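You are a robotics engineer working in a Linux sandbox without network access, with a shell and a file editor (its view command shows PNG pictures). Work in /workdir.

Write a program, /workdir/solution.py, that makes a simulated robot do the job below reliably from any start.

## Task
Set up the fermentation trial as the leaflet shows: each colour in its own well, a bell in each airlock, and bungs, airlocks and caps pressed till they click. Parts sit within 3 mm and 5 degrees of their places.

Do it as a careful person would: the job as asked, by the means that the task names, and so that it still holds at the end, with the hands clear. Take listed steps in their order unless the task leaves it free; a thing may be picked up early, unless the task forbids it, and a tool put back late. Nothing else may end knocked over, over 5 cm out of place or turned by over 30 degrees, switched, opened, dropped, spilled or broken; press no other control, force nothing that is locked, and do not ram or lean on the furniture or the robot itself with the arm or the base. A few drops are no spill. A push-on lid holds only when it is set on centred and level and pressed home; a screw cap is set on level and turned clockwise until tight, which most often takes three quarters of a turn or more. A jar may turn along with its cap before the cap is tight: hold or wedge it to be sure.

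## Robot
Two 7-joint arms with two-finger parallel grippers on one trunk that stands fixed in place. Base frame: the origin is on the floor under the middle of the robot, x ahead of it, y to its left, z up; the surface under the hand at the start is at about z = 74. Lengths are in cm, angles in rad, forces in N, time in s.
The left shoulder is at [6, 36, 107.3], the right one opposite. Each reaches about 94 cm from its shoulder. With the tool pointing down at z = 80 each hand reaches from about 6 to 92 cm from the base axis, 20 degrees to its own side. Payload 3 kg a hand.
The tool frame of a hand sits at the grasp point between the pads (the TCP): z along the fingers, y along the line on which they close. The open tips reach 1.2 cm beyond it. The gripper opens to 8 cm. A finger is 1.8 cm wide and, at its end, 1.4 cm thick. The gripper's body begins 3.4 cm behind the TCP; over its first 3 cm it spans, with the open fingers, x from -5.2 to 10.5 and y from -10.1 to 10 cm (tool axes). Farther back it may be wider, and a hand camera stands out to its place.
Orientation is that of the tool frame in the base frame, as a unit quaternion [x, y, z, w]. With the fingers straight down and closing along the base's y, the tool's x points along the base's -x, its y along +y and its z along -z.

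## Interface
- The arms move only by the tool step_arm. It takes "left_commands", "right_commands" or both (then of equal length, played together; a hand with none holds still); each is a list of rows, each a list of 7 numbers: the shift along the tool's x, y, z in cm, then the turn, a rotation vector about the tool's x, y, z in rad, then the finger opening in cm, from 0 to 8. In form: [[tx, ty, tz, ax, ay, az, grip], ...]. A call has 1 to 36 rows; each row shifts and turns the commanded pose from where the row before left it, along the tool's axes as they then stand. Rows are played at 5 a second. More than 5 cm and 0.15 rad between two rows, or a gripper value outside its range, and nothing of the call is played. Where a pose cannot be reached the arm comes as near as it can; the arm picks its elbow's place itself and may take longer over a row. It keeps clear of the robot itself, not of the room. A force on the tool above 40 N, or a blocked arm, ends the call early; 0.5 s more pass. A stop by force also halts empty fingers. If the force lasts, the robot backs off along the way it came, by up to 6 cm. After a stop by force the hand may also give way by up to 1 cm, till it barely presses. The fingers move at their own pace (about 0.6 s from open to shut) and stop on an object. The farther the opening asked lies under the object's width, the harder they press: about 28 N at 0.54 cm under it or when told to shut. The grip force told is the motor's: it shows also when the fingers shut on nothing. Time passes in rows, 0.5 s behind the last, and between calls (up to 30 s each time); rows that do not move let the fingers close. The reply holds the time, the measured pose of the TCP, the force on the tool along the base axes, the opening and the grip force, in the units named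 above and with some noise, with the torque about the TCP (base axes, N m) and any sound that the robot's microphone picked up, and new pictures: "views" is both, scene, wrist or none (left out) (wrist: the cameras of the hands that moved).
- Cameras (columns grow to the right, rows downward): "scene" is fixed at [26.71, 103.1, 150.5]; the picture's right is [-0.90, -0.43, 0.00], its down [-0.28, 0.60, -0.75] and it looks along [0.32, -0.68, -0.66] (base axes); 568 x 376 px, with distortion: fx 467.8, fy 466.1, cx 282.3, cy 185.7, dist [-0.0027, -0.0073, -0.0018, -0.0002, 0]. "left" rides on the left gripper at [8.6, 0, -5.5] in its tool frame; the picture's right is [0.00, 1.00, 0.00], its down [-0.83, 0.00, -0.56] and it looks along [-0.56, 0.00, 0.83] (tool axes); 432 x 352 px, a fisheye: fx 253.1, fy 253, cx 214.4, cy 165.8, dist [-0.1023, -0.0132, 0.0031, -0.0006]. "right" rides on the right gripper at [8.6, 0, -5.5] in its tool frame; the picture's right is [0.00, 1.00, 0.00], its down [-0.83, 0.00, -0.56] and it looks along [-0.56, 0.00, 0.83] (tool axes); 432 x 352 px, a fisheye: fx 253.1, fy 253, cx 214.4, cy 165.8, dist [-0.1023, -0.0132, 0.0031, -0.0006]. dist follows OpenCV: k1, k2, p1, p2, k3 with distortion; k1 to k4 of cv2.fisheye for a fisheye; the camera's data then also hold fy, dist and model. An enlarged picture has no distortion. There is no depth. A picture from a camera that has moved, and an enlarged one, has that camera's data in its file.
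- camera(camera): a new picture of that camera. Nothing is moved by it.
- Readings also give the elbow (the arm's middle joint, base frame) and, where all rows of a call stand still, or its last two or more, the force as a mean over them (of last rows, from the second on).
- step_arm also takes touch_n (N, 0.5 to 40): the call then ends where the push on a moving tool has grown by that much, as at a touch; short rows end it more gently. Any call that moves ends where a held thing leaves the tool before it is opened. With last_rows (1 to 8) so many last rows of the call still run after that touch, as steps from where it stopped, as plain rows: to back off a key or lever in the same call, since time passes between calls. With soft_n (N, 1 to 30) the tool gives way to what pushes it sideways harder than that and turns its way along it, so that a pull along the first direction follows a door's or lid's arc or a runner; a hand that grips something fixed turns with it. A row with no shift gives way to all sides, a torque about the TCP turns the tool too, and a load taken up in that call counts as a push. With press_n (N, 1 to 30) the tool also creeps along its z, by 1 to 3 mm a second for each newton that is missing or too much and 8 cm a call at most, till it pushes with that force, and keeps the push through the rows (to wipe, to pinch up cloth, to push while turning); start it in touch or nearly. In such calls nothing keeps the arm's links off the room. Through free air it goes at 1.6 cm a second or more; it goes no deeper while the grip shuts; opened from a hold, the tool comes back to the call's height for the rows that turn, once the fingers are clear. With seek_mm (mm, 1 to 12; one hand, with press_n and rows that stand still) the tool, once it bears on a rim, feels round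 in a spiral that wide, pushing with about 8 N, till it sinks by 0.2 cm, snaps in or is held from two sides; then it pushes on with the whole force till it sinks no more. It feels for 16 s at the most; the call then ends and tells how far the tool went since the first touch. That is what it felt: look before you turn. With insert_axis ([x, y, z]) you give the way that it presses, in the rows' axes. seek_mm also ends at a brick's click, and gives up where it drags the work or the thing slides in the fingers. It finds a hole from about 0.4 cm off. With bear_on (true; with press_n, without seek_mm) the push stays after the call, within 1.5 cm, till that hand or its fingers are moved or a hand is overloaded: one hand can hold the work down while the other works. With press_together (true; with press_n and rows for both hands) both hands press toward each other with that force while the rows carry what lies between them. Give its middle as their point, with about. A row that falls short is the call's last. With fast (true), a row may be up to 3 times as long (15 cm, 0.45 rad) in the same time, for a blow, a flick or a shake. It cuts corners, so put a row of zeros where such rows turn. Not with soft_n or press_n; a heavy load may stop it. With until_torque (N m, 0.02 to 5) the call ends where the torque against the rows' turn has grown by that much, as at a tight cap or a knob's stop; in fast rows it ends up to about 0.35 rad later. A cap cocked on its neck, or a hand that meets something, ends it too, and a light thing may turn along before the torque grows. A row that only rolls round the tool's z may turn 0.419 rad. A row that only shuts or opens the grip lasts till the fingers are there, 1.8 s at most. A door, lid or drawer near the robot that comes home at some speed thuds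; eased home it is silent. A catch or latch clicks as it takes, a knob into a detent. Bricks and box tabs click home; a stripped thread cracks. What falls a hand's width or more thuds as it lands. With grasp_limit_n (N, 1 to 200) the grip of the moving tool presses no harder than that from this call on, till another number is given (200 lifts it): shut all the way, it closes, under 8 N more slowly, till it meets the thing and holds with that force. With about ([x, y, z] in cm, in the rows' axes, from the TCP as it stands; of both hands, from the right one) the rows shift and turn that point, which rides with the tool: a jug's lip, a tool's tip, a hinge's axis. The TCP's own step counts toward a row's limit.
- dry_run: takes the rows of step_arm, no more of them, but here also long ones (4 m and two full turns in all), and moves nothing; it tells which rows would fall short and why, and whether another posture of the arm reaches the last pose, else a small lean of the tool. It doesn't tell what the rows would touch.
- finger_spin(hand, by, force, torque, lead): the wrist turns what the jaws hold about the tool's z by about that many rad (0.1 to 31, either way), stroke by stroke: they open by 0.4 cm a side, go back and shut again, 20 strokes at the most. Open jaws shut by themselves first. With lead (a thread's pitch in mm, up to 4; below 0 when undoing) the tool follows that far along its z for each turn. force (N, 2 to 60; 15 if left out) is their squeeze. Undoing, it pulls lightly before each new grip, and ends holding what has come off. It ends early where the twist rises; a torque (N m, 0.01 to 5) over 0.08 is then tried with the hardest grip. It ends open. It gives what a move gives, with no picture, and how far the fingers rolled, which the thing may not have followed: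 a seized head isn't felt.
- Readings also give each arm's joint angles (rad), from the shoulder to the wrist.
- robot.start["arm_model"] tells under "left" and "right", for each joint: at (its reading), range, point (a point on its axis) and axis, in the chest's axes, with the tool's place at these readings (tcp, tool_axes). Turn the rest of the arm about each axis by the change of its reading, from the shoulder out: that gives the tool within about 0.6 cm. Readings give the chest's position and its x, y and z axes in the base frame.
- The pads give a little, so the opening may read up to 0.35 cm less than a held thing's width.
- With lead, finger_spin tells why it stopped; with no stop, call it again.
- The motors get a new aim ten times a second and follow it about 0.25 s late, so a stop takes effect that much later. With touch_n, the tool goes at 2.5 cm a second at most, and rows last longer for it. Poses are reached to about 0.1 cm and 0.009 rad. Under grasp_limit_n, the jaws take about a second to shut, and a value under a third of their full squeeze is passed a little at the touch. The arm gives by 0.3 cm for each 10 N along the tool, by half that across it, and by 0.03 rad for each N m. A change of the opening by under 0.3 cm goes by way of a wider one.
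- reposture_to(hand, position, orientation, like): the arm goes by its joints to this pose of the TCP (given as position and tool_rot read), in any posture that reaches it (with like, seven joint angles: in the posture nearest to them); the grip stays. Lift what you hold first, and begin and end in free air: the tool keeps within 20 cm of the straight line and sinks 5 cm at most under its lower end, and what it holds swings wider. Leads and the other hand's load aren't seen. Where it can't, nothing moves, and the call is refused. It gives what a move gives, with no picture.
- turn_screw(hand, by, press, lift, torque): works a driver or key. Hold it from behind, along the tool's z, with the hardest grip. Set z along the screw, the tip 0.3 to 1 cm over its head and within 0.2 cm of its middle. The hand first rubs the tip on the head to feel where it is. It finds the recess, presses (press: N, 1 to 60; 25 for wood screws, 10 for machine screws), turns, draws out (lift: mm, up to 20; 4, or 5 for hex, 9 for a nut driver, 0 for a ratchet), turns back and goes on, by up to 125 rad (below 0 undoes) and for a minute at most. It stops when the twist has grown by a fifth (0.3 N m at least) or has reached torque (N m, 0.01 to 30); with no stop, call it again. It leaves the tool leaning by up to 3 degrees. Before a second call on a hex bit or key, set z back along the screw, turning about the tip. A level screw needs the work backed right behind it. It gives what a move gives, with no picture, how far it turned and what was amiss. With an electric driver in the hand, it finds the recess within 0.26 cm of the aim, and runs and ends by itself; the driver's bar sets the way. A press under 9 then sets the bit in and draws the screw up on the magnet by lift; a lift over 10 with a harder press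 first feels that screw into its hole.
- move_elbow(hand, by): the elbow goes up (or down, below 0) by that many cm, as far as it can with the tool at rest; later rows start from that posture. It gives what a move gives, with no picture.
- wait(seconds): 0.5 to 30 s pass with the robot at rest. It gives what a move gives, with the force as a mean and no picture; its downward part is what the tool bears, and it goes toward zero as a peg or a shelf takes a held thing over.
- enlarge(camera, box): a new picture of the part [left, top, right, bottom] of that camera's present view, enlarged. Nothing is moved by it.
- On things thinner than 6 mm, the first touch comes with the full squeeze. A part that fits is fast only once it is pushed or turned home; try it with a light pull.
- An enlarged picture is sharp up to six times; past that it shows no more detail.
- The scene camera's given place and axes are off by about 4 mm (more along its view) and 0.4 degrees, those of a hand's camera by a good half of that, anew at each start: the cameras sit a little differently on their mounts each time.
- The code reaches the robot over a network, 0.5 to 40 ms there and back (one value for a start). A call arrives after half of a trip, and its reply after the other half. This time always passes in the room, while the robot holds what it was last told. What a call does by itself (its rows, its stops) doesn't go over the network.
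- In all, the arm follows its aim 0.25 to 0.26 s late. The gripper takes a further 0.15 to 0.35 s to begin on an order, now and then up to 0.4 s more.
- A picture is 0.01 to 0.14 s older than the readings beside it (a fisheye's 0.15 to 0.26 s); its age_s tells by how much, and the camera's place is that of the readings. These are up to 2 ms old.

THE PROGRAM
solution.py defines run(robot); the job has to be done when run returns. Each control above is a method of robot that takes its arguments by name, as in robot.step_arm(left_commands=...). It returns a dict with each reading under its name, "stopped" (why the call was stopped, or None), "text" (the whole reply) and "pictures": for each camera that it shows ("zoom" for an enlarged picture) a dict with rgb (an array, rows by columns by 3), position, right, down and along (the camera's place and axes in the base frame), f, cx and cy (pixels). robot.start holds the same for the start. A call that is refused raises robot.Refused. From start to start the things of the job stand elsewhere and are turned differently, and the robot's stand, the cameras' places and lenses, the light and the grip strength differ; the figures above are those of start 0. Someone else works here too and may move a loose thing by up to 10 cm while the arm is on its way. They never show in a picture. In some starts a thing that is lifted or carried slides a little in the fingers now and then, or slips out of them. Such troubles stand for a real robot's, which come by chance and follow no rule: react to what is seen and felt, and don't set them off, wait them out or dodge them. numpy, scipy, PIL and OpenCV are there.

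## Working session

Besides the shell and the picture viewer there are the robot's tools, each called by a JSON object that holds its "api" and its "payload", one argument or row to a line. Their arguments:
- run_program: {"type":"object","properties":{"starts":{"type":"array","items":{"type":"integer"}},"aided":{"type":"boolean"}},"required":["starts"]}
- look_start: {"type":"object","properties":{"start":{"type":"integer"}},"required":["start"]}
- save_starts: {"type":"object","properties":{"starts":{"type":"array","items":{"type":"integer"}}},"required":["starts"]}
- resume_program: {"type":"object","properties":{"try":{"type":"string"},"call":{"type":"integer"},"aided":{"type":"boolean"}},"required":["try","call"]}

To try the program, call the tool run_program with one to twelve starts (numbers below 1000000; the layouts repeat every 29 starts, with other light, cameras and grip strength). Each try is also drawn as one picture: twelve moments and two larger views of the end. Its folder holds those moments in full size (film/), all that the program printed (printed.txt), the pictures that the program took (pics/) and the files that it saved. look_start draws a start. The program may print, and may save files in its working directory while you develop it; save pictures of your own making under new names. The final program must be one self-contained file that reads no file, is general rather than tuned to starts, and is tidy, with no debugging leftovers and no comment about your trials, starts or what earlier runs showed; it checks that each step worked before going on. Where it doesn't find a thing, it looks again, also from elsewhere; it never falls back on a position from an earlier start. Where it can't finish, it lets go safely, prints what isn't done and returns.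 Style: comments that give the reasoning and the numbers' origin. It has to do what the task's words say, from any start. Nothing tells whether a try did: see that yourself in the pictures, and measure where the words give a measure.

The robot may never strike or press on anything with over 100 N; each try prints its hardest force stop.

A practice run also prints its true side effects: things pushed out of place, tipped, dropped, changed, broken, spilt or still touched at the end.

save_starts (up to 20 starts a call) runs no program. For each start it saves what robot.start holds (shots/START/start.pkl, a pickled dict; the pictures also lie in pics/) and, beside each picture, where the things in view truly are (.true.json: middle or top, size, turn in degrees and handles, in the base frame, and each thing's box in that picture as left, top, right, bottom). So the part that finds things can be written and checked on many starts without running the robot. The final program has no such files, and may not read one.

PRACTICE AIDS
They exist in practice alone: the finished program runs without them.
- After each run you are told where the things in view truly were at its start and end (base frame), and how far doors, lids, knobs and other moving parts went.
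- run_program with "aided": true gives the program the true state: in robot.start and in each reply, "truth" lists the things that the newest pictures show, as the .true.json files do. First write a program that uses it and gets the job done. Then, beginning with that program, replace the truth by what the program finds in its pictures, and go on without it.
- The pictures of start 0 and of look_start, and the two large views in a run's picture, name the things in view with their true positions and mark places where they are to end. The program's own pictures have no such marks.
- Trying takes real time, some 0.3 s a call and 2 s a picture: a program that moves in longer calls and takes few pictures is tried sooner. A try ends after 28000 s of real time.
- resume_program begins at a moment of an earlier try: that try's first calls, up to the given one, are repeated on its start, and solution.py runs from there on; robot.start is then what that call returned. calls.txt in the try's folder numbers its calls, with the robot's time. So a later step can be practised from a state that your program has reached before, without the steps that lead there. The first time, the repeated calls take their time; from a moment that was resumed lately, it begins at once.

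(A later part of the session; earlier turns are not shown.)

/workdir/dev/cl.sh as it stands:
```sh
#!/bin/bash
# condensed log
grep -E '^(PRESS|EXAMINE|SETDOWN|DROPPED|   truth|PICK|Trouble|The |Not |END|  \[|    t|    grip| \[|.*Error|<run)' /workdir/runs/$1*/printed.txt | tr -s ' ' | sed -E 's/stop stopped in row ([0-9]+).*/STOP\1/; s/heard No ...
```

{"api": "run_program", "payload": {
  "starts": [193,179,125,185],
  "aided": true
}}

```text
start 193: the program ran to its end; ended at 1023 s after 550 calls; force stops 0; side effects: none; picture: runs/047_start193/film.png
truly, at the start (base frame, cm): bottle block middle [73.0, 6.8, 79.9], turned -86.0 degrees; neck plate middle [85.2, 12.5, 76.0], turned -90.0 degrees; red label bottle middle [58.5, 41.4, 79.9], turned -75.0 degrees; airlock bell middle [61.4, 7.7, 75.4], turned -40.0 degrees; green label bottle middle [53.1, 50.5, 79.9], turned 6.0 degrees; airlock bell middle [68.0, -20.2, 75.4], turned 147.0 degrees; blue label bottle middle [81.4, 46.1, 79.9], turned -62.0 degrees; airlock bell middle [68.5, -24.9, 75.4], turned -177.0 degrees; red bung middle [80.9, 32.0, 75.5], turned 155.0 degrees; red airlock middle [55.2, -28.3, 77.7], turned -58.0 degrees; red dust cap middle [76.3, -36.2, 74.7], turned 17.0 degrees; green bung middle [70.7, 28.8, 75.5], turned -6.0 degrees; green airlock middle [59.9, -13.0, 77.7], turned -83.0 degrees; green dust cap middle [52.3, -7.8, 74.7], turned 141.0 degrees; blue bung middle [56.3, 18.1, 75.5], turned -60.0 degrees; blue airlock middle [54.7, 11.7, 77.7], turned -157.0 degrees
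truly, at the end (base frame, cm): bottle block middle [73.0, 6.8, 79.9], turned -86.0 degrees; neck plate middle [73.0, 6.9, 84.2], turned 94.0 degrees; red label bottle middle [72.4, 15.3, 80.7], turned -119.0 degrees; airlock bell middle [72.9, 7.0, 91.0], turned -41.0 degrees; green label bottle middle [72.9, 6.9, 80.7], turned -38.0 degrees; airlock bell middle [73.7, -1.5, 91.0], turned -162.0 degrees; blue label bottle middle [73.7, -1.7, 80.7], turned -139.0 degrees; airlock bell middle [72.5, 15.3, 91.0], turned -88.0 degrees; red bung middle [72.4, 15.3, 86.6], turned 130.0 degrees; red airlock middle [72.4, 15.3, 89.6], turned 49.0 degrees; red dust cap middle [72.4, 15.3, 93.2], turned -14.0 degrees; green bung middle [72.9, 6.9, 86.6], turned -27.0 degrees; green airlock middle [72.9, 6.9, 89.6], turned -66.0 degrees; green dust cap middle [72.9, 6.9, 93.2], turned 158.0 degrees; blue bung middle [73.7, -1.7, 86.6], turned -67.0 degrees; blue airlock middle [73.7, -1.7, 89.6], turned -164.0 degrees
 0.02  0.05 -0.  ] r [-0.001  0.009 -0.   ] at [70.24 13.3  97.95]
  [120] t1002 seat red airlock sup 0.89/141 d [-0.03 -0.01 -0.01] r [-0.001  0.001  0.   ] at [72.38 15.22 89.6 ]
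PRESS offset ('cap', 2) 18
    t1006 right {'touch_n': 6} left [-0.1   0.05 -1.68] F [0.0, 0.2, 1.5] open 3.99 heard None stop stopped in row 8 (right hand): the force on the tool changed by as much as was asked; the commanded pose now l
    t1009 right {'touch_n': 6} left [ 0.11 -0.03 -1.02] F [-0.1, 0.5, 1.3] open 3.99 heard None stop stopped in row 10 (right hand): the force on the tool changed by as much as was asked; the commanded pose now 
    t1012 right {'touch_n': 11} left [-0.06 -0.01 -2.21] F [-1.0, 0.5, 0.6] open 3.99 heard snap stop stopped in row 10 (right hand): the force on the tool changed by as much as was asked; the commanded pose now 
  [121] t1016 inspect red cap sup 1.00/63 d [ 0.07 -0.02  0.03] r [ 0.     0.004 -0.   ] at [72.44 15.19 93.26]
The trial is set up.
                                                                                                                                                                                                                                                                                                                                                                                                                                                                                                                                                                                                                                                                                                                                                                                                                                                                                                                                                                                                                                                                                                                                                                                                                                                                                                                                                                                                                                                                                                                                                            
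END seated 16 cpu 161

start 179: the program ran to its end; ended at 871 s after 481 calls; force stops 0; side effects: none; picture: runs/047_start179/film.png
truly, at the start (base frame, cm): bottle block middle [67.8, 21.2, 79.9], turned -93.0 degrees; neck plate middle [78.2, 19.2, 76.0], turned -87.0 degrees; red label bottle middle [64.1, 64.2, 79.9], turned 96.0 degrees; airlock bell middle [86.0, -6.8, 75.4], turned -148.0 degrees; green label bottle middle [76.9, 60.2, 79.9], turned -18.0 degrees; airlock bell middle [64.0, -18.3, 75.4], turned 172.0 degrees; blue label bottle middle [60.4, 48.5, 79.9], turned 73.0 degrees; airlock bell middle [80.5, -29.4, 75.4], turned -178.0 degrees; red bung middle [64.4, 56.6, 75.5], turned 14.0 degrees; red airlock middle [61.7, -10.2, 77.7], turned 148.0 degrees; red dust cap middle [55.1, -16.4, 74.7], turned -100.0 degrees; green bung middle [70.0, 47.2, 75.5], turned 1.0 degrees; green airlock middle [45.7, -20.9, 77.7], turned 129.0 degrees; green dust cap middle [58.8, -3.3, 74.7], turned 7.0 degrees; blue bung middle [50.1, 28.3, 75.5], turned 34.0 degrees; blue airlock middle [60.9, -28.4, 77.7], turned 152.0 degrees
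truly, at the end (base frame, cm): bottle block middle [67.8, 21.2, 79.9], turned -93.0 degrees; neck plate middle [67.8, 21.2, 84.2], turned -93.0 degrees; red label bottle middle [68.3, 29.7, 80.7], turned 57.0 degrees; airlock bell middle [68.3, 29.8, 91.0], turned -107.0 degrees; green label bottle middle [67.8, 21.3, 80.7], turned -56.0 degrees; airlock bell middle [67.8, 21.4, 91.0], turned -156.0 degrees; blue label bottle middle [67.5, 12.7, 80.7], turned -37.0 degrees; airlock bell middle [67.6, 12.8, 91.0], turned -78.0 degrees; red bung middle [68.3, 29.7, 86.6], turned -13.0 degrees; red airlock middle [68.3, 29.7, 89.6], turned 150.0 degrees; red dust cap middle [68.3, 29.7, 93.2], turned -61.0 degrees; green bung middle [67.8, 21.3, 86.6], turned -25.0 degrees; green airlock middle [67.8, 21.3, 89.6], turned 179.0 degrees; green dust cap middle [67.8, 21.3, 93.2], turned 40.0 degrees; blue bung middle [67.5, 12.7, 86.6], turned 30.0 degrees; blue airlock middle [67.5, 12.7, 89.6], turned -25.0 degrees
li
    t854 left {'touch_n': 6} left [ 0.05 -0.02 -1.74] F [0.4, 0.4, 0.0] open 3.95 heard None stop stopped in row 6 (left hand): the force on the tool changed by as much as was asked; the commanded pose now li
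    t857 left {'touch_n': 6} left [-0.02 -0.04 -1.79] F [-0.7, -0.5, 0.4] open 3.95 heard None stop stopped in row 6 (left hand): the force on the tool changed by as much as was asked; the commanded pose now li
    t861 left {'touch_n': 6} left [-0.07 -0.02 -1.1 ] F [0.6, 0.5, 1.6] open 3.95 heard None stop stopped in row 9 (left hand): the force on the tool changed by as much as was asked; the commanded pose now li
    t863 left {'touch_n': 11} left [ 0.02  0.06 -2.17] F [-0.1, -0.5, -0.5] open 3.95 heard snap stop stopped in row 8 (left hand): the force on the tool changed by as much as was asked; the commanded pose now li
  [114] t867 inspect red cap sup 1.00/63 d [ 0.07 -0.03  0.05] r [-0.004  0.002  0.   ] at [68.19 29.81 93.21]
The trial is set up.
                                                                                                                                                                                                                                                                                                                                                                                                                                                                                                                                                                                                                                                                                                                                                                                                                                                                                                                                                                                                                                                                                                                                                                                                                                                                                                                                                                                                                                                                                                                                                            
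END seated 16 cpu 121

start 125: the program ran to its end; ended at 1262 s after 638 calls; force stops 0; side effects: none; picture: runs/047_start125/film.png
truly, at the start (base frame, cm): bottle block middle [70.6, 3.5, 79.9], turned -80.0 degrees; neck plate middle [83.1, 5.7, 76.0], turned -90.0 degrees; red label bottle middle [82.7, 36.9, 79.9], turned 99.0 degrees; airlock bell middle [60.2, -1.2, 75.4], turned -96.0 degrees; green label bottle middle [77.4, 46.4, 79.9], turned 93.0 degrees; airlock bell middle [87.4, -30.1, 75.4], turned 81.0 degrees; blue label bottle middle [54.2, 40.5, 79.9], turned -46.0 degrees; airlock bell middle [88.6, -22.9, 75.4], turned 70.0 degrees; red bung middle [62.7, 29.6, 75.5], turned -132.0 degrees; red airlock middle [84.8, -35.1, 75.6], turned 92.0 degrees; red dust cap middle [52.8, -30.5, 74.7], turned 135.0 degrees; green bung middle [53.7, 20.0, 75.5], turned 127.0 degrees; green airlock middle [69.9, -30.1, 77.7], turned -135.0 degrees; green dust cap middle [70.0, -22.2, 74.7], turned 1.0 degrees; blue bung middle [69.2, 35.7, 75.5], turned 177.0 degrees; blue airlock middle [83.5, -16.2, 77.7], turned -132.0 degrees
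truly, at the end (base frame, cm): bottle block middle [70.6, 3.5, 79.9], turned -80.0 degrees; neck plate middle [70.7, 3.5, 84.2], turned -80.0 degrees; red label bottle middle [69.0, 11.8, 80.7], turned 73.0 degrees; airlock bell middle [72.0, -4.8, 91.0], turned -114.0 degrees; green label bottle middle [70.6, 3.6, 80.7], turned 50.0 degrees; airlock bell middle [70.5, 3.7, 91.0], turned 109.0 degrees; blue label bottle middle [72.2, -4.9, 80.7], turned -84.0 degrees; airlock bell middle [69.2, 11.8, 91.0], turned 93.0 degrees; red bung middle [69.0, 11.8, 86.6], turned 100.0 degrees; red airlock middle [69.0, 11.8, 89.6], turned 13.0 degrees; red dust cap middle [69.0, 11.8, 93.2], turned -136.0 degrees; green bung middle [70.6, 3.6, 86.6], turned 108.0 degrees; green airlock middle [70.6, 3.6, 89.6], turned -106.0 degrees; green dust cap middle [70.6, 3.6, 93.2], turned 6.0 degrees; blue bung middle [72.2, -4.9, 86.6], turned -34.0 degrees; blue airlock middle [72.2, -4.9, 89.6], turned 173.0 degrees
42 right {'touch_n': 6} left [-0.06 -0.05 -1.68] F [0.0, -0.1, 0.7] open 3.98 heard None stop stopped in row 6 (right hand): the force on the tool changed by as much as was asked; the commanded pose now l
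    t1246 right {'touch_n': 6} left [-0.04  0.08 -1.6 ] F [-0.9, -1.0, 0.4] open 3.98 heard None stop stopped in row 8 (right hand): the force on the tool changed by as much as was asked; the commanded pose now l
    t1249 right {'touch_n': 6} left [ 0.03  0.04 -1.06] F [-0.1, 0.6, 2.7] open 3.98 heard None stop stopped in row 11 (right hand): the force on the tool changed by as much as was asked; the commanded pose now 
    t1252 right {'touch_n': 11} left [-0.03 -0.04 -2.17] F [0.1, -1.3, -0.1] open 3.98 heard snap stop stopped in row 8 (right hand): the force on the tool changed by as much as was asked; the commanded pose now l
  [142] t1256 inspect red cap sup 1.00/63 d [-0.08 -0.04 -0.  ] r [ 0.005 -0.004  0.   ] at [69.09 11.82 93.18]
The trial is set up.
                                                                                                                                                                                                                                                                                                                                                                                                                                                                                                                                                                                                                                                                                                                                                                                                                                                                                                                                                                                                                                                                                                                                                                                                                                                                                                                                                                                                                                                                                                                                                            
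END seated 16 cpu 208

start 185: the program ran to its end; ended at 866 s after 483 calls; force stops 0; side effects: none; picture: runs/047_start185/film.png
truly, at the start (base frame, cm): bottle block middle [66.8, 18.6, 79.9], turned -90.0 degrees; neck plate middle [77.7, 19.6, 76.0], turned -89.0 degrees; red label bottle middle [47.2, 60.7, 79.9], turned 122.0 degrees; airlock bell middle [55.7, -5.8, 75.4], turned 108.0 degrees; green label bottle middle [61.8, 58.1, 79.9], turned -75.0 degrees; airlock bell middle [61.0, -7.1, 75.4], turned 171.0 degrees; blue label bottle middle [51.5, 22.5, 79.9], turned 139.0 degrees; airlock bell middle [45.2, 11.7, 75.4], turned 64.0 degrees; red bung middle [58.5, 41.6, 75.5], turned 3.0 degrees; red airlock middle [68.7, -2.2, 77.7], turned -158.0 degrees; red dust cap middle [48.0, -21.1, 74.7], turned 74.0 degrees; green bung middle [76.3, 39.5, 75.5], turned 25.0 degrees; green airlock middle [62.7, -13.9, 77.7], turned 10.0 degrees; green dust cap middle [56.4, -0.1, 74.7], turned 10.0 degrees; blue bung middle [49.7, 38.1, 75.5], turned -109.0 degrees; blue airlock middle [89.6, -17.8, 77.7], turned 2.0 degrees
truly, at the end (base frame, cm): bottle block middle [66.8, 18.6, 79.9], turned -90.0 degrees; neck plate middle [66.8, 18.6, 84.2], turned -90.0 degrees; red label bottle middle [66.8, 27.1, 80.7], turned 44.0 degrees; airlock bell middle [66.7, 27.1, 91.0], turned 144.0 degrees; green label bottle middle [66.8, 18.6, 80.7], turned -122.0 degrees; airlock bell middle [66.9, 10.1, 91.0], turned -163.0 degrees; blue label bottle middle [66.8, 10.0, 80.7], turned 146.0 degrees; airlock bell middle [67.0, 18.5, 91.0], turned 93.0 degrees; red bung middle [66.8, 27.1, 86.6], turned -3.0 degrees; red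 airlock middle [66.8, 27.1, 89.6], turned -128.0 degrees; red dust cap middle [66.8, 27.1, 93.2], turned 128.0 degrees; green bung middle [66.8, 18.6, 86.6], turned 14.0 degrees; green airlock middle [66.8, 18.6, 89.6], turned 47.0 degrees; green dust cap middle [66.8, 18.6, 93.2], turned 35.0 degrees; blue bung middle [66.8, 10.0, 86.6], turned -133.0 degrees; blue airlock middle [66.8, 10.0, 89.6], turned 26.0 degrees
 cap sup 0.98/41 d [-0.03 -0.03 -0.04] r [0.004 0.002 0.   ] at [66.69 27.01 98.1 ]
  [113] t849 seat red airlock sup 0.89/155 d [-0.   -0.04 -0.02] r [-0. -0.  0.] at [66.68 27.05 89.55]
PRESS offset ('cap', 2) 18
    t852 left {'touch_n': 6} left [-0.12  0.04 -1.76] F [-0.2, -0.3, 0.9] open 3.95 heard None stop stopped in row 6 (left hand): the force on the tool changed by as much as was asked; the commanded pose now li
    t856 left {'touch_n': 6} left [ 0.09  0.06 -1.1 ] F [-1.1, -0.2, 0.5] open 3.95 heard None stop stopped in row 9 (left hand): the force on the tool changed by as much as was asked; the commanded pose now li
    t858 left {'touch_n': 11} left [-0.03  0.04 -2.17] F [-0.3, 0.6, 0.9] open 3.95 heard snap stop stopped in row 8 (left hand): the force on the tool changed by as much as was asked; the commanded pose now li
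  [114] t862 inspect red cap sup 1.00/63 d [0.14 0.01 0.04] r [ 0.007  0.004 -0.   ] at [66.82 27.05 93.21]
The trial is set up.
                                                                                                                                                                                                                                                                                                                                                                                                                                                                                                                                                                                                                                                                                                                                                                                                                                                                                                                                                                                                                                                                                                                                                                                                                                                                                                                                                                                                                                                                                                                                                            
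END seated 16 cpu 138
```

```bash
cd /workdir/dev; for s in 193 179 125 185; do echo == $s; ./cl.sh 047_start$s 130 | awk '/PRESS offset/{if(l)print l; l=$0; next} /touch_n.: (4|6|2.5)\} left/{l=l" p"} /seek/{l=l" SEEK"} /pop/{l=l" POP"} /Trouble|refit/{l=l" ["$0"]"} /inspect/{if(l)print l; l=""} END{print l}' | grep -E "offset|POP|Trouble"; done
```

```text
== 193
 [Trouble t379 Changed the plate is not seen in its seat]
PRESS offset ('airlock', 1) 290 p p p p p
PRESS offset ('airlock', 0) 291 p
PRESS offset ('airlock', 2) 185 p p p
PRESS offset ('bell', 1) 103 p
PRESS offset ('bell', 0) 19 p
PRESS offset ('bell', 2) 138 p p
PRESS offset ('cap', 1) 147 p
PRESS offset ('cap', 0) 16 p p
PRESS offset ('cap', 2) 18 p p
== 179
PRESS offset ('airlock', 1) 290 p
PRESS offset ('airlock', 0) 291 p p
PRESS offset ('airlock', 2) 185 p p
PRESS offset ('bell', 1) 103 p
PRESS offset ('bell', 0) 19 p p
PRESS offset ('bell', 2) 138 p
PRESS offset ('cap', 1) 147 p p p
PRESS offset ('cap', 0) 16 p p
PRESS offset ('cap', 2) 18 p p p p p p
== 125
 [Trouble t613 Changed the fingers shut to 0.01 cm on the red bung]
PRESS offset ('airlock', 1) 290 p p p POP
 POP [PRESS t828 refit ('bung', 1) {'snap': 4, 'pop': 1}]
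PRESS offset ('airlock', 0) 291 p p p p
PRESS offset ('airlock', 2) 185 p
 POP
PRESS offset ('bell', 1) 103 p
PRESS offset ('bell', 0) 19 p
PRESS offset ('bell', 2) 138 p
PRESS offset ('cap', 1) 147 p p p
PRESS offset ('cap', 0) 16 p p
PRESS offset ('cap', 2) 18 p p p p p p
== 185
PRESS offset ('airlock', 1) 290 p
PRESS offset ('airlock', 0) 291 p p
PRESS offset ('airlock', 2) 185 p p
PRESS offset ('bell', 1) 103 p
PRESS offset ('bell', 0) 19 p p
PRESS offset ('bell', 2) 138 p
PRESS offset ('cap', 1) 147 p p p
PRESS offset ('cap', 0) 16 p p p p p p
PRESS offset ('cap', 2) 18 p p
```

```bash
cd /workdir/dev; ./cl.sh 047_start193 170 | awk '/ t3[3-9][0-9]| t4[0-9][0-9]| t5[0-2][0-9]/' | head -50; echo; ./cl.sh 047_start125 170 | awk '/ t(59|60|61)[0-9] /' | head -12; echo;  ./cl.sh 047_start125 170 | awk '/ t(79|8[0-9]|9[0-9])[0-9] /' | grep -v measure_held | head -60
```

```text
 [33] t331 inspect red bottle sup 0.65/103 d [ 0.08 -0.05 -0.08] r [-0.016 -0.001 0. ] at [72.42 15.39 80.66]
PICK t331 plate at [42. 24. 74.4] left cost 1.4 tilt -0 off [0. 0.] final True roll -2.1
 [35] t338 pick plate sup 0.89/170 d [ 0.08 -0.06 0.06] r [ 0.001 0. -0.004] at [42.08 23.94 74.46]
 t342 left {'touch_n': 4.5} left [-0.02 -0.01 -0.11] F [-0.2, 0.0, 0.2] open 7.3  
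 t343 left {'touch_n': 3} left [ 0.04 0.15 -0.13] F [-0.1, -0.2, -0.5] open 7.3  
 [36] t351 measure_held plate sup 0.88/95 d [ 0.01 0.01 -0.02] r [-0.001 -0.001 -0.001] at [57.97 5.69 91.04]
 [37] t351 measure_held plate sup 0.88/95 d [ 0.01 0.01 -0.02] r [-0.001 -0.001 -0.001] at [57.97 5.69 91.04]
 [38] t351 seat block sup 0.99/153 d [ 0.05 -0.12 -0. ] r [-0. 0. -0.] at [73.02 6.83 79.95]
 t359 left {'touch_n': 7} left [-0.02 -0.18 -1.03] F [-0.4, -0.8, -0.1] open 5.4  STOP20
 [39] t363 inspect plate sup 0.99/137 d [-0.01 0.15 0.26] r [ 0.015 0.004 -0. ] at [72.98 6.99 84.51]
PRESS t363 press_from_above ('plate', 1) {}
 t373 left {'touch_n': 2} left [ 0.04 -0.02 -0.6 ] F [0.1, -0.2, 1.1] open 1.24  STOP18
 t374 left {'touch_n': 7} left [ 0.01 0. -1.9 ] F [0.7, 1.1, 0.1] open 1.23  STOP6
 [40] t379 inspect plate sup 0.96/116 d [0. 0.07 0.35] r [ 0.019 -0.001 0. ] at [73. 6.91 84.6 ]
Trouble t379 Changed the plate is not seen in its seat
 [41] t442 sharpen block sup 0.55/974 d [-0.03 -0.13 -0. ] r [ 0. -0. 0.009] at [72.99 6.71 79.95]
 [45] t475 inspect plate sup 0.85/113 d [-0.01 0.3 0.38] r [ 0.024 0.003 -0. ] at [72.96 7.01 84.62]
PRESS t475 press_from_above ('plate', 1) {}
 t484 left {'touch_n': 2} left [-0.26 -0.03 -0.59] F [0.0, 0.8, 0.4] open 1.15  STOP19
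 t485 left {'touch_n': 7} left [-0.01 0.05 -1.9 ] F [-0.4, 0.4, 0.8] open 1.15  STOP6
 [46] t490 inspect plate sup 0.90/118 d [0.05 0.27 0.12] r [ 0.004 -0.002 -0. ] at [73.02 6.98 84.37]
PICK t490 green bung at [70.6 29. 75.6] left cost 1.1 tilt -10 off [0. 0.] final True roll -1.6
 [48] t502 pick green bung sup 0.90/67 d [ 0.06 -0.12 0.02] r [ 0. 0.001 -0. ] at [70.69 28.88 75.57]
 t506 left {'touch_n': 4.5} left [ 0.16 -0.22 -0.1 ] F [0.1, -0.8, -1.0] open 4.98  
 t508 left {'touch_n': 3} left [-0.13 0.07 -0.02] F [-0.5, 0.6, -0.1] open 4.98  
 [49] t516 measure_held green bung sup 0.83/53 d [-0.04 -0. -0.03] r [-0.001 -0.008 0. ] at [73.05 6.83 92.32]
 [50] t516 measure_held green bung sup 0.83/52 d [-0.04 -0. -0.02] r [-0.002 -0.009 0. ] at [73.05 6.83 92.32]
 [51] t516 seat green bottle sup 0.74/38 d [ 0.12 0.24 -0.01] r [-0. 0. 0.] at [73.05 7.04 80.71]
 t520 left {'touch_n': 5} left [ 0.07 0. -0.88] F [-0.7, -1.6, -0.6] open 3.13 heard snap STOP15
 [52] t525 inspect green bung sup 1.00/54 d [-0.04 -0.16 0.07] r [0. 0.001 0. ] at [73. 6.88 86.61]
PICK t525 blue bung at [56.1 18.3 75.6] left cost 1.6 tilt 20 off [0. 0.] final True roll 1.0

 t591 left {'touch_n': 5} left [-0.05 -0.06 -0.86] F [0.4, 0.5, -0.2] open 3.11 heard snap STOP14
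 [58] t595 inspect blue bung sup 1.00/54 d [0.01 0.04 0.08] r [-0. 0. -0.] at [72.04 -5. 86.58]
PICK t595 red bung at [62.6 29.4 75.6] left cost 0.6 tilt -0 off [0. 0.] final True roll -1.8
 [60] t605 pick red bung sup 0.92/63 d [ 0.04 0.13 -0.01] r [-0. -0. 0.] at [62.68 29.54 75.54]
 t608 left {'touch_n': 4.5} left [ 0.02 0.04 -0.07] F [0.0, 0.0, -0.1] open 4.99  
 t610 left {'touch_n': 3} left [ 0.07 -0.03 -0.13] F [0.1, -0.7, -0.6] open 4.99  
Trouble t613 Changed the fingers shut to 0.01 cm on the red bung

 [83] t798 pick green airlock sup 0.99/155 d [-0.05 0.18 -0.08] r [ 0. -0.005 0. ] at [ 70. -30.01 77.6 ]
 t802 right {'touch_n': 4.5} left [-0. 0.08 0.05] F [0.7, 0.3, -0.5] open 4.97  
 t803 right {'touch_n': 3} left [-0.05 0.03 0.1 ] F [-0.2, -0.8, 0.3] open 4.97  
 [86] t812 seat green bung sup 1.00/54 d [-0.16 0.03 0. ] r [-0. -0. -0.] at [70.69 3.49 86.5 ]
 t815 right {'touch_n': 4} left [-0.08 0.03 -1.49] F [-0.6, 1.5, 0.1] open 3.22  STOP7
 t817 right {'touch_n': 6} left [ 0.1 -0.05 -1.44] F [-0.5, -0.2, 1.5] open 3.22  STOP7
 t821 right {'touch_n': 6} left [0.06 0. 0.01] F [0.0, 0.0, 1.8] open 3.22  
 t824 right {'touch_n': 9} left [-0.04 -0.09 -1.97] F [0.5, 0.4, 0.7] open 3.22 heard snap STOP9
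 t824 right {} left [-0.01 0.15 -0.01] F [0.3, -0.1, -1.2] open 4.63 heard pop 
 [87] t828 inspect green airlock sup 0.89/155 d [ 0.02 0.11 -0.11] r [ 0.006 -0.008 0. ] at [70.71 3.6 89.45]
PRESS t828 refit ('bung', 1) {'snap': 4, 'pop': 1}
 t848 left {'touch_n': 4.5} left [ 0.06 0.02 -0.11] F [0.4, 0.5, -0.7] open 5.83  
 t849 left {'touch_n': 3} left [-0.01 -0.03 -0.02] F [-0.6, -0.2, 0.7] open 5.83  
 t855 left {'touch_n': 7} left [-0.01 0.02 -1.46] F [-0.3, 0.8, 0.7] open 3.25 heard snap STOP9
PICK t858 blue airlock at [ 83.8 -16.3 77.7] right cost 1.7 tilt 15 off [0. 0.] final True roll -2.9
 [90] t875 pick blue airlock sup 0.99/153 d [-0.2 0.05 -0.09] r [0.001 0.005 0. ] at [ 83.58 -16.21 77.58]
 t879 right {'touch_n': 4.5} left [ 0.07 -0.01 -0.14] F [0.8, 0.3, 0.1] open 4.93  
 t881 right {'touch_n': 3} left [ 0.03 0.03 -0.01] F [0.2, -0.4, -0.3] open 4.93  
 [93] t888 seat blue bung sup 1.00/54 d [-0.12 0.15 -0. ] r [0. 0. 0.] at [72.23 -4.89 86.49]
 t892 right {'touch_n': 4} left [-0.14 0.01 -1.71] F [0.9, -1.0, -0.2] open 3.15  STOP6
 t895 right {'touch_n': 4} left [ 0.14 -0.03 -1.48] F [-0.2, 0.4, 0.4] open 3.15  STOP7
 t897 right {'touch_n': 6} left [-0.05 -0.03 -1.46] F [-0.7, -0.2, 0.4] open 3.15  STOP6
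 t901 right {'touch_n': 6} left [0.04 0.01 0.02] F [0.2, -0.4, 2.0] open 3.15  
 t903 right {'touch_n': 9} left [-0.04 -0.08 -1.98] F [-0.3, 1.7, 0.7] open 3.15 heard snap STOP7
 [94] t907 inspect blue airlock sup 0.86/155 d [-0.08 0.06 -0.17] r [0.006 0.003 0. ] at [72.15 -4.83 89.38]
PICK t907 red airlock at [ 84.9 -35. 75.6] right cost 3.4 tilt 105 off [0.55 0. ] final False roll -3.2
 [96] t925 pick red airlock sup 0.88/171 d [ 0. -0.02 -0.03] r [-0. 0.002 0.001] at [ 84.89 -35.06 75.59]
 t928 right {'touch_n': 4.5} left [-0.17 0.12 0.02] F [-0.5, 0.3, -0.5] open 4.98  
 t930 right {'touch_n': 3} left [-0.09 0.03 -0.05] F [-0.5, 0.2, 1.0] open 4.98  
 t951 right {'touch_n': 2} left [-0.2 0.03 -0.42] F [0.7, 0.0, 0.0] open 3.15  STOP11
SETDOWN t953 red airlock [46. -8. 75.7] [-0. -1. 0.]
PICK t953 red airlock at [46. -8. 75.7] left cost 4.2 tilt -45 off [0. 0.] final True roll -0.4
 [101] t969 pick red airlock sup 0.93/122 d [ 0.53 -0.17 -0.07] r [0.001 0. 0.001] at [46.53 -8.17 75.6 ]
 t973 left {'touch_n': 4.5} left [-0.04 -0.09 -0.02] F [0.6, -1.1, 0.3] open 5.01  
 t974 left {'touch_n': 3} left [0.03 0.04 0.1 ] F [0.1, 0.3, -0.8] open 5.01  
 [104] t984 seat red bung sup 1.00/54 d [0. 0.06 0.01] r [-0. -0. -0.] at [69.02 11.87 86.52]
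 t989 left {'touch_n': 4} left [ 0.06 -0.12 0.08] F [-0.5, -0.4, 0.5] open 3.16  
 [105] t993 inspect red airlock sup 0.84/155 d [ 0.13 -0.13 0.07] r [-0.006 -0.003 -0. ] at [69.15 11.73 89.64]
PRESS t993 press_from_above ('airlock', 2) {'snap': 6, 'pop': 1}
```

```bash
cd /workdir/dev; ./cl.sh 047_start125 170 | awk '/ t(99[3-9]|10[0-4][0-9]) /' | grep -v measure_held | head -24; python - <<'EOF'
import glob,re,collections,numpy as np
H=collections.defaultdict(list)
for f in sorted(glob.glob('/workdir/runs/0[34]*/printed.txt')):
    if int(f.split('/')[3][:3])<35: continue
    for l in open(f):
        m=re.search(r'inspect (?:\w+ )?(\w+) sup ([\d.]+)/(\d+) d \[(.*?)\] r \[(.*?)\]',l)
        if m: H[m[1]].append([float(m[2]),*map(float,m[4].split()),*map(float,m[5].split())])
for k,v in H.items():
    v=np.array(v); print(k,len(v),'sup',np.percentile(v[:,0],[0,2,10,50]).round(2),'z',np.percentile(v[:,3],[0,10,50,90,98,100]).round(2))
v=np.array(H['plate']); print(v[np.argsort(-v[:,3])][:14])
EOF
```

```text
 [105] t993 inspect red airlock sup 0.84/155 d [ 0.13 -0.13 0.07] r [-0.006 -0.003 -0. ] at [69.15 11.73 89.64]
PRESS t993 press_from_above ('airlock', 2) {'snap': 6, 'pop': 1}
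 t1004 left {'touch_n': 2} left [ 0.04 0.03 -0.71] F [-0.2, 0.0, 0.0] open 1.17 heard snap STOP17
 [106] t1009 inspect red airlock sup 0.86/155 d [ 0. -0.13 -0.09] r [-0.009 0.005 -0. ] at [69.03 11.74 89.48]
PICK t1009 yellow bell at [41.7 27.9 75.4] right cost 0.2 tilt -0 off [0. 0.] final True roll -0.4
 [108] t1037 pick yellow bell sup 1.00/51 d [ 0.1 0.09 -0.03] r [ 0. -0. 0.] at [41.84 27.99 75.42]
 t1040 right {'touch_n': 4.5} left [-0.1 0.02 0.11] F [0.2, 0.1, 0.2] open 3.94  
 t1042 right {'touch_n': 3} left [ 0.04 -0.08 0.06] F [-0.1, -0.8, 0.0] open 3.94  
bottle 99 sup [0.59 0.6  0.64 0.7 ] z [-0.2  -0.09 -0.02  0.03  0.06  0.08]
plate 39 sup [0.79 0.84 0.93 0.98] z [-0.02  0.04  0.14  0.28  0.37  0.38]
bung 102 sup [0.94 1.   1.   1.  ] z [-0.01  0.02  0.05  0.1   0.19  0.21]
airlock 142 sup [0.8  0.81 0.85 0.88] z [-0.19 -0.14 -0.08  0.04  0.09  0.12]
bell 99 sup [0.33 0.37 0.39 0.51] z [-0.16 -0.08  0.03  0.07  0.11  0.17]
cap 99 sup [0.94 0.97 1.   1.  ] z [-0.03  0.02  0.06  0.1   0.12  0.15]
[[ 0.85  -0.01   0.3    0.38   0.024  0.003 -0.   ]
 [ 0.98  -0.1    0.11   0.37   0.016 -0.003  0.   ]
 [ 0.96   0.     0.07   0.35   0.019 -0.001  0.   ]
 [ 0.88  -0.09   0.06   0.33   0.016 -0.004  0.   ]
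 [ 0.99  -0.08   0.07   0.27   0.012  0.     0.   ]
 [ 0.99  -0.01   0.15   0.26   0.015  0.004 -0.   ]
 [ 0.99  -0.06   0.02   0.22   0.007  0.001 -0.   ]
 [ 0.98   0.02  -0.08   0.21  -0.011  0.001 -0.   ]
 [ 0.98  -0.01   0.15   0.21   0.01   0.004  0.   ]
 [ 0.99   0.     0.06   0.21   0.013 -0.     0.   ]
 [ 0.98  -0.02   0.05   0.21   0.008 -0.002  0.   ]
 [ 0.99   0.04  -0.02   0.19   0.008 -0.     0.   ]
 [ 0.99   0.05   0.04   0.19   0.006 -0.001 -0.   ]
 [ 0.98  -0.06  -0.05   0.19   0.009  0.005  0.   ]]
```

```bash
cd /workdir/dev; cat lv.py; cat src/30_measure.py
```

```text
# view log entries: python lv.py RUN i j k ...
from lib import *
def th(d):
    t=Thing(d['kind'],d['colour'],d['pose']); t.rings=d['rings']; return t
def vw(v):
    c=Camera(); c.correction=v['corr']; c.gain=v['gain']; p=dict(v['pic']); p['rgb']=cv2.imdecode(np.frombuffer(p['rgb'],np.uint8),1)
    return View(p,c,v['tool'],v['opening'])
def log(run): return pickle.load(open(glob.glob(f'/workdir/runs/{run}*/log.pkl')[0],'rb'))
if __name__=='__main__':
    L=log(sys.argv[1]); ims=[]
    for a in sys.argv[2:]:
        i,_,sub=a.partition(':'); e=L[int(i)]
        vs=[vw(v) for v in e['views']]
        if sub: vs=[vs[int(k)] for k in sub.split(',')]
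        for v in vs:
            if e['type']=='fit': im=draw(v,[th(e['thing']).at(e['pose'])],[th(o) for o in e['others']])
            else: im=draw(v,[th(o) for o in e['things'] if o['kind'] in PROFILES or o['kind'] in('block','plate','rack','leaflet')])
            cv2.putText(im,a,(5,20),0,.6,(255,255,255),2); ims.append(im)
    n=min(len(ims),3 if len(ims)<=6 else 4); sheet(ims,n,'/workdir/pics/s.png',480 if len(ims)<=6 else 380)


# ---------------------------------------------------------------- measuring by edges
# An edge sample is a row: a point (3), the edge's direction (3), a direction into the
# material that it bounds (3), and that material.

def edge_rows(points, along, inward, material):
    columns = [np.broadcast_to(part, points.shape) for part in (points, along, inward)]
    return np.column_stack(columns + [np.broadcast_to(material, len(points))])


def line_edge(start, end, inward, material, spacing):
    start, end = np.array(start, float), np.array(end, float)
    count = max(1, int(norm(end - start) / spacing))
    points = start + (np.arange(count)[:, None] + 0.5) / count * (end - start)
    return edge_rows(points, unit(end - start), inward, material)


def ring_edge(x, z, radius, material, inside):
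    radial = circle(max(10, int(12 * radius)))
    return edge_rows([x, 0, z] + radius * radial, np.cross(UP, radial), -radial if inside else radial, material)


def round_edges(part, eye):
    """Outlines and colour borders of a round part, for an eye given in the part's frame."""
    profile = PROFILES[part.kind]
    materials = np.where(profile[:, 2] == TINT, part.colour, profile[:, 2])
    slopes = unit(np.diff(profile[:, :2], axis=0))
    rows = []
    for i in range(1, len(profile) - 1):
        (radius, z, _), radial = profile[i], circle(max(12, int(26 * profile[i, 0])))
        points = radius * radial + z * UP
        below, above = (radial * dr + dz * UP for dr, dz in slopes[i - 1:i + 1])
        seen_below, seen_above = (dot(radial * dz - dr * UP, eye - points) > 0 for dr, dz in slopes[i - 1:i + 1])
        border = materials[i - 1] != materials[i] or materials[i] == CLEAR
        use_below = seen_below & (~seen_above | (materials[i - 1] < materials[i]))
        rows.append(edge_rows(points, np.cross(UP, radial), np.where(use_below[:, None], -below, above),
                              np.where(use_below, materials[i - 1], materials[i]))
                    [(seen_below != seen_above) | (border & seen_below)])
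        # The two lines along which the sight grazes the face above this circle.
        (dr, dz), (next_radius, next_z, _) = slopes[i], profile[i + 1]
        grazing = (radius + dr / max(dz, 1e-6) * (eye[2] - z)) / max(norm(eye[:2]), 1e-6)
        if next_z - z > 0.4 and abs(grazing) < 0.95:
            for side in (-1, 1):
                angle = np.arctan2(eye[1], eye[0]) + side * np.arccos(grazing)
                out = np.array([np.cos(angle), np.sin(angle), 0])
                rows.append(line_edge(radius * out + z * UP, next_radius * out + next_z * UP, -out, materials[i], 0.25))
    rows = np.vstack(rows)
    path = rows[:, None, :3] + unit(eye - rows[:, None, :3]) * np.arange(0.1, 12, 0.15)[:, None]
    width = np.interp(path[..., 2], profile[1:-1, 1], profile[1:-1, 0], left=0, right=0)
    return rows[~(norm(path[..., :2]) < width - 0.04).any(1)]      # not behind the part itself


def strip_edges(half_length, half_width, z):
    x, y = half_length, half_width
    return [row for side in (-1, 1) for row in (
        line_edge((1 - x, side * y, z), (x - 1, side * y, z), (0, -side, 0), PALE, 0.6),
        line_edge((side * x, 1 - y, z), (side * x, y - 1, z), (-side, 0, 0), PALE, 0.4))]


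def plate_edges(eye):
    """The plate's outlines: upper edges where a wall faces away from the eye, else lower ones."""
    rows = np.vstack(strip_edges(*PLATE) + [ring_edge(x, PLATE[2], NECK_HOLE, PALE, False) for x in WELLS])
    facing = dot(rows[:, 6:9], eye - rows[:, :3]) < 0
    rows[facing, 2] = 0
    # A hole's lower edge shows only where the sight passes through its upper opening.
    top = rows[:, :3] + (eye - rows[:, :3]) * PLATE[2] / max(eye[2], 1)
    covered = facing & within(top[:, 0], top[:, 1], *PLATE[:2]) & (from_wells(top[:, 0], top[:, 1]) > NECK_HOLE)
    return rows[~covered]


def edges_of(thing, eye):
    if thing.kind in PROFILES:
        return round_edges(thing, local(thing.pose, eye))
    if thing.kind == "plate":
        return plate_edges(local(thing.pose, eye))
    if thing.kind == "block":
        rows = [ring_edge(x, BLOCK_TOP, radius, colour, radius == RING[1])
                for x, colour in zip(WELLS, thing.rings) for radius in RING]
    elif thing.kind == "rack":
        rows = strip_edges(9.5, 2.0, 3.3)
    else:
        up_sheet = SHEET[:3, 1]
        rows = [line_edge((-21, 0, 0), (21, 0, 0), up_sheet, PALE, 0.8)] + [
            line_edge((x, 0, 0), (x, 0, 0) + 20 * up_sheet, (-np.sign(x), 0, 0), PALE, 0.8) for x in (-21, 21)]
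    return np.vstack(rows)


def visible_edges(thing, view, others):
    """The thing's edge samples, in the base frame, that nothing hides from the view."""
    rows = edges_of(thing, view.eye)
    rows[:, :3] = carry(thing.pose, rows[:, :3])
    rows[:, 3:9] = (rows[:, 3:9].reshape(-1, 3) @ thing.pose[:3, :3].T).reshape(-1, 6)
    sight = rows[:, :3] - view.eye
    solids = view.hand + [solid for other in others for solid in other.solids()]
    hidden = blocked(solids, view.eye, unit(sight), 0.08, norm(sight) - 0.3)
    return rows[~hidden & view.contains(view.project(rows[:, :3]), 4)]


def edge_evidence(view, rows, reach):
    """Look across each edge sample, reach cm to both sides.

    Returns the samples' pixels and normals, the offsets looked at (in pixels), and for each
    sample and offset how much an edge of the right kind shows there (0 to 1).
    """
    pixels = view.project(rows[:, :3])
    along = unit(view.project(rows[:, :3] + 0.01 * rows[:, 3:6]) - pixels)
    normals = along[:, ::-1] * [1, -1]
    normals *= -np.sign(dot(view.project(rows[:, :3] + 0.01 * rows[:, 6:9]) - pixels, normals) + 1e-9)[:, None]
    count = int(2 * reach * view.scale(rows[:, :3].mean(0))) + 12
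    offsets = np.arange(-count, count + 1) * 0.5
    across = pixels[:, None] + offsets[:, None] * normals[:, None]
    rgb = sum(view.colours(across + aside * along[:, None]) for aside in (-1.5, 0, 1.5)) / 3
    slope = norm(ndimage.gaussian_filter1d(rgb, 1.5, axis=1, order=1)) * 2

    # Going outwards, the sample's material has to fade: by hue, by darkness or by paleness.
    # A pale thing in the hand's shadow is darker than the table, but still greyer.
    hue, light = hues(rgb), np.log(rgb[..., 2] + rgb[..., 1] + 20)
    material = rows[:, 9:]

    def fall(signal):
        return np.roll(signal, 5, 1) - np.roll(signal, -5, 1)

    fade = np.select([material == colour for colour in COLOUR_NAMES] + [material == DARK, material == CLEAR],
                     [fall(hue[colour]) for colour in COLOUR_NAMES] + [-fall(light) / 0.25, np.abs(fall(light)) / 0.04],
                     np.maximum(fall(light) / 0.08, -fall(hue[WOOD]) / 0.5))
    peak = (slope >= np.roll(slope, 1, 1)) & (slope > np.roll(slope, -1, 1)) & view.contains(across, 2)
    evidence = peak * np.clip(fade, 0, 1) * slope / (slope + 1.5)      # grain gives slopes of about 1
    evidence[:, :5] = evidence[:, -5:] = 0
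    before, after = np.roll(slope, 1, 1), np.roll(slope, -1, 1)
    exact = offsets + 0.25 * (after - before) / np.maximum(2 * slope - before - after, 1e-6)
    return pixels, normals, np.where(peak, exact, offsets), evidence


class Fit:
    """Moves a thing, within a given spread, until its edges lie on those in the views.

    The six unknowns are a shift and a turn in the axes of `frame`; `spread` holds their
    standard deviations.  With `camera`, that camera's error on its mount is fitted as well.
    """

    def __init__(self, thing, views, spread, others=(), frame=None, camera=None):
        self.thing, self.views, self.others, self.camera = thing.at(thing.pose), views, others, camera
        self.frame = shift(*thing.middle()) if frame is None else frame
        self.start = np.linalg.inv(self.frame) @ thing.pose
        # A hand camera sits about 0.2 cm and 0.25 degrees off its stated place.
        self.spread = np.maximum(np.r_[spread, [0.25] * 3 + [0.006] * 3 if camera else []], 1e-4)
        self.state = np.zeros(len(self.spread))
        random = np.random.default_rng(0)
        for share in (1.0, 0.4, 0.15):
            self._search(share * self.spread * random.standard_normal((3000, len(self.state))))
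        for tolerance in (3, 2, 1.3, 1, 1):
            self._refine(tolerance)
        self._apply(self.state)
        self.pose = self.thing.pose

    def _apply(self, state):
        self.thing.pose = self.frame @ motion(state[:3], state[3:6]) @ self.start
        if self.camera:
            self.camera.correction = motion(state[6:9], state[9:])

    def _look(self, view, reach):
        """Edge evidence at the present state, and how each unknown moves the samples across their edges."""
        self._apply(self.state)
        rows = visible_edges(self.thing, view, self.others)
        if len(rows) < 8:
            return None
        pixels, normals, offsets, evidence = edge_evidence(view, rows, reach)
        own, gradient = local(self.thing.pose, rows[:, :3]), []
        for nudge in np.eye(len(self.state)) * 1e-4:
            self._apply(self.state + nudge)
            gradient.append(dot(view.project(carry(self.thing.pose, own)) - pixels, normals) / 1e-4)
        # An edge counts as met within a pixel, or within the 0.03 cm to which sizes are known.
        return np.transpose(gradient), offsets, evidence, max(1.0, 0.03 * view.scale(self.thing.middle()))

    def _looks(self, reach):
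        return [look for look in (self._look(view, reach) for view in self.views) if look]

    def _search(self, steps):
        """Take the best of many random steps, so that no stray edge nearby catches the fit."""
        steps[0] = 0
        score = np.zeros(len(steps))
        samples = 0
        for gradient, offsets, evidence, slack in self._looks(3 * steps[:, :3].std(0).max() + 0.3):
            moved = steps @ gradient.T
            blur = 2 * max(slack, 0.15 * np.sqrt((moved ** 2).mean()))
            soft = np.minimum(ndimage.gaussian_filter1d(evidence, blur, axis=1, mode="constant") * 2.5 * blur, 1)
            index = np.clip(np.rint(2 * moved).astype(int) + offsets.shape[1] // 2, 0, offsets.shape[1] - 1)
            score += soft[np.arange(len(soft)), index].sum(1)
            samples += len(soft)
        prior = (((self.state + steps) / self.spread) ** 2).sum(1)
        self.state = self.state + steps[np.argmax(score / max(samples, 1) - 0.008 * prior)]

    def _refine(self, tolerance):
        """One step of weighted least squares towards the nearest edges."""
        information, pull = np.diag(self.spread ** -2.0), -self.state / self.spread ** 2
        met = []
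        for gradient, offsets, evidence, slack in self._looks(0.3):
            weights = evidence * np.exp(-0.5 * (offsets / (1.3 * tolerance * slack)) ** 2)
            nearest = np.arange(len(weights)), weights.argmax(1)
            # Neighbouring samples share their errors: a view is worth about 30 free ones.
            weight = weights[nearest] * min(1, 30 / len(weights)) / (0.5 * slack) ** 2
            information += gradient.T @ (gradient * weight[:, None])
            pull += gradient.T @ (weight * offsets[nearest])
            met += list(weights[nearest] > 0.25)
        self.state = self.state + np.linalg.solve(information, pull)
        self.samples, self.support = len(met), np.mean(met) if met else 0.0


def facing(part, eye):
    """Sine of the angle at which an eye looks at the nearer end of a part; below 0 for its underside."""
    seen = local(part.pose, eye)
    return unit(seen - np.clip(seen[..., 2:], 0, part.height()) * UP)[..., 2]


def upside_down(part, views):
    """Whether a bell or cap, whose outline is the same either way up, has its opening where the top should be."""
    view = max(views, key=lambda view: abs(facing(part, view.eye)))
    angle = facing(part, view.eye)
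    if part.kind not in MOUTHS or abs(angle) < 0.25:
        return False
    end = (angle > 0) * part.height() * UP
    rings = np.array([end + (MOUTHS[part.kind] + out) * circle(48) for out in (-0.15, 0.1)])
    inside, outside = np.log(view.colours(view.project(carry(part.pose, rings))).sum(-1) + 10)
    # A closed end is lit evenly to within 5 %; at an open one the brightness jumps by 18 % or more.
    return (np.median(np.abs(outside - inside)) > 0.11) == (angle > 0)


def fit_fallen(part, views, others):
    """The best fit for a part that may lean on something or point the other way; or None."""
    size = np.ptp(surface(SOLIDS[part.kind], 5.0), axis=0)
    # The spread about each axis moves the part's ends by 0.7 cm at most.
    angles = np.minimum(1.4 / np.array([size[1:].max(), size[::2].max(), size[:2].max()]), 0.15)
    ends = [np.eye(4)] + [turn("x", 180)] * (part.kind in ("bottle", "bung", "airlock"))
    leans = [motion((0, 0, 0), 2.7 * angles * way) for way in circle(8)]
    starts = [part.turned(end) for end in ends] + [shift(z=0.8) @ part.turned(lean) for lean in leans]
    fits = []
    for start in starts:
        fit = Fit(part.at(start), views, [0.7, 0.7, 0.7, *angles], others, start @ shift(z=part.height() / 2))
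        # A bung on its head also looks like an upright one that has sunk into the table.
        if surface(fit.thing.solids(), 1.0)[:, 2].min() > TABLE_Z - 0.6:
            fits.append(fit)
            if fit.support > 0.9:
                break
    return max(fits, key=lambda fit: fit.support, default=None)
```

```bash
cd /workdir/dev; python lv.py 047_start193 39 40 45 46; grep -l -E "inspect plate.* 0\.3[37]\] r" ../runs/0[34]*/printed.txt
```

```text
../runs/035_start145/printed.txt
```

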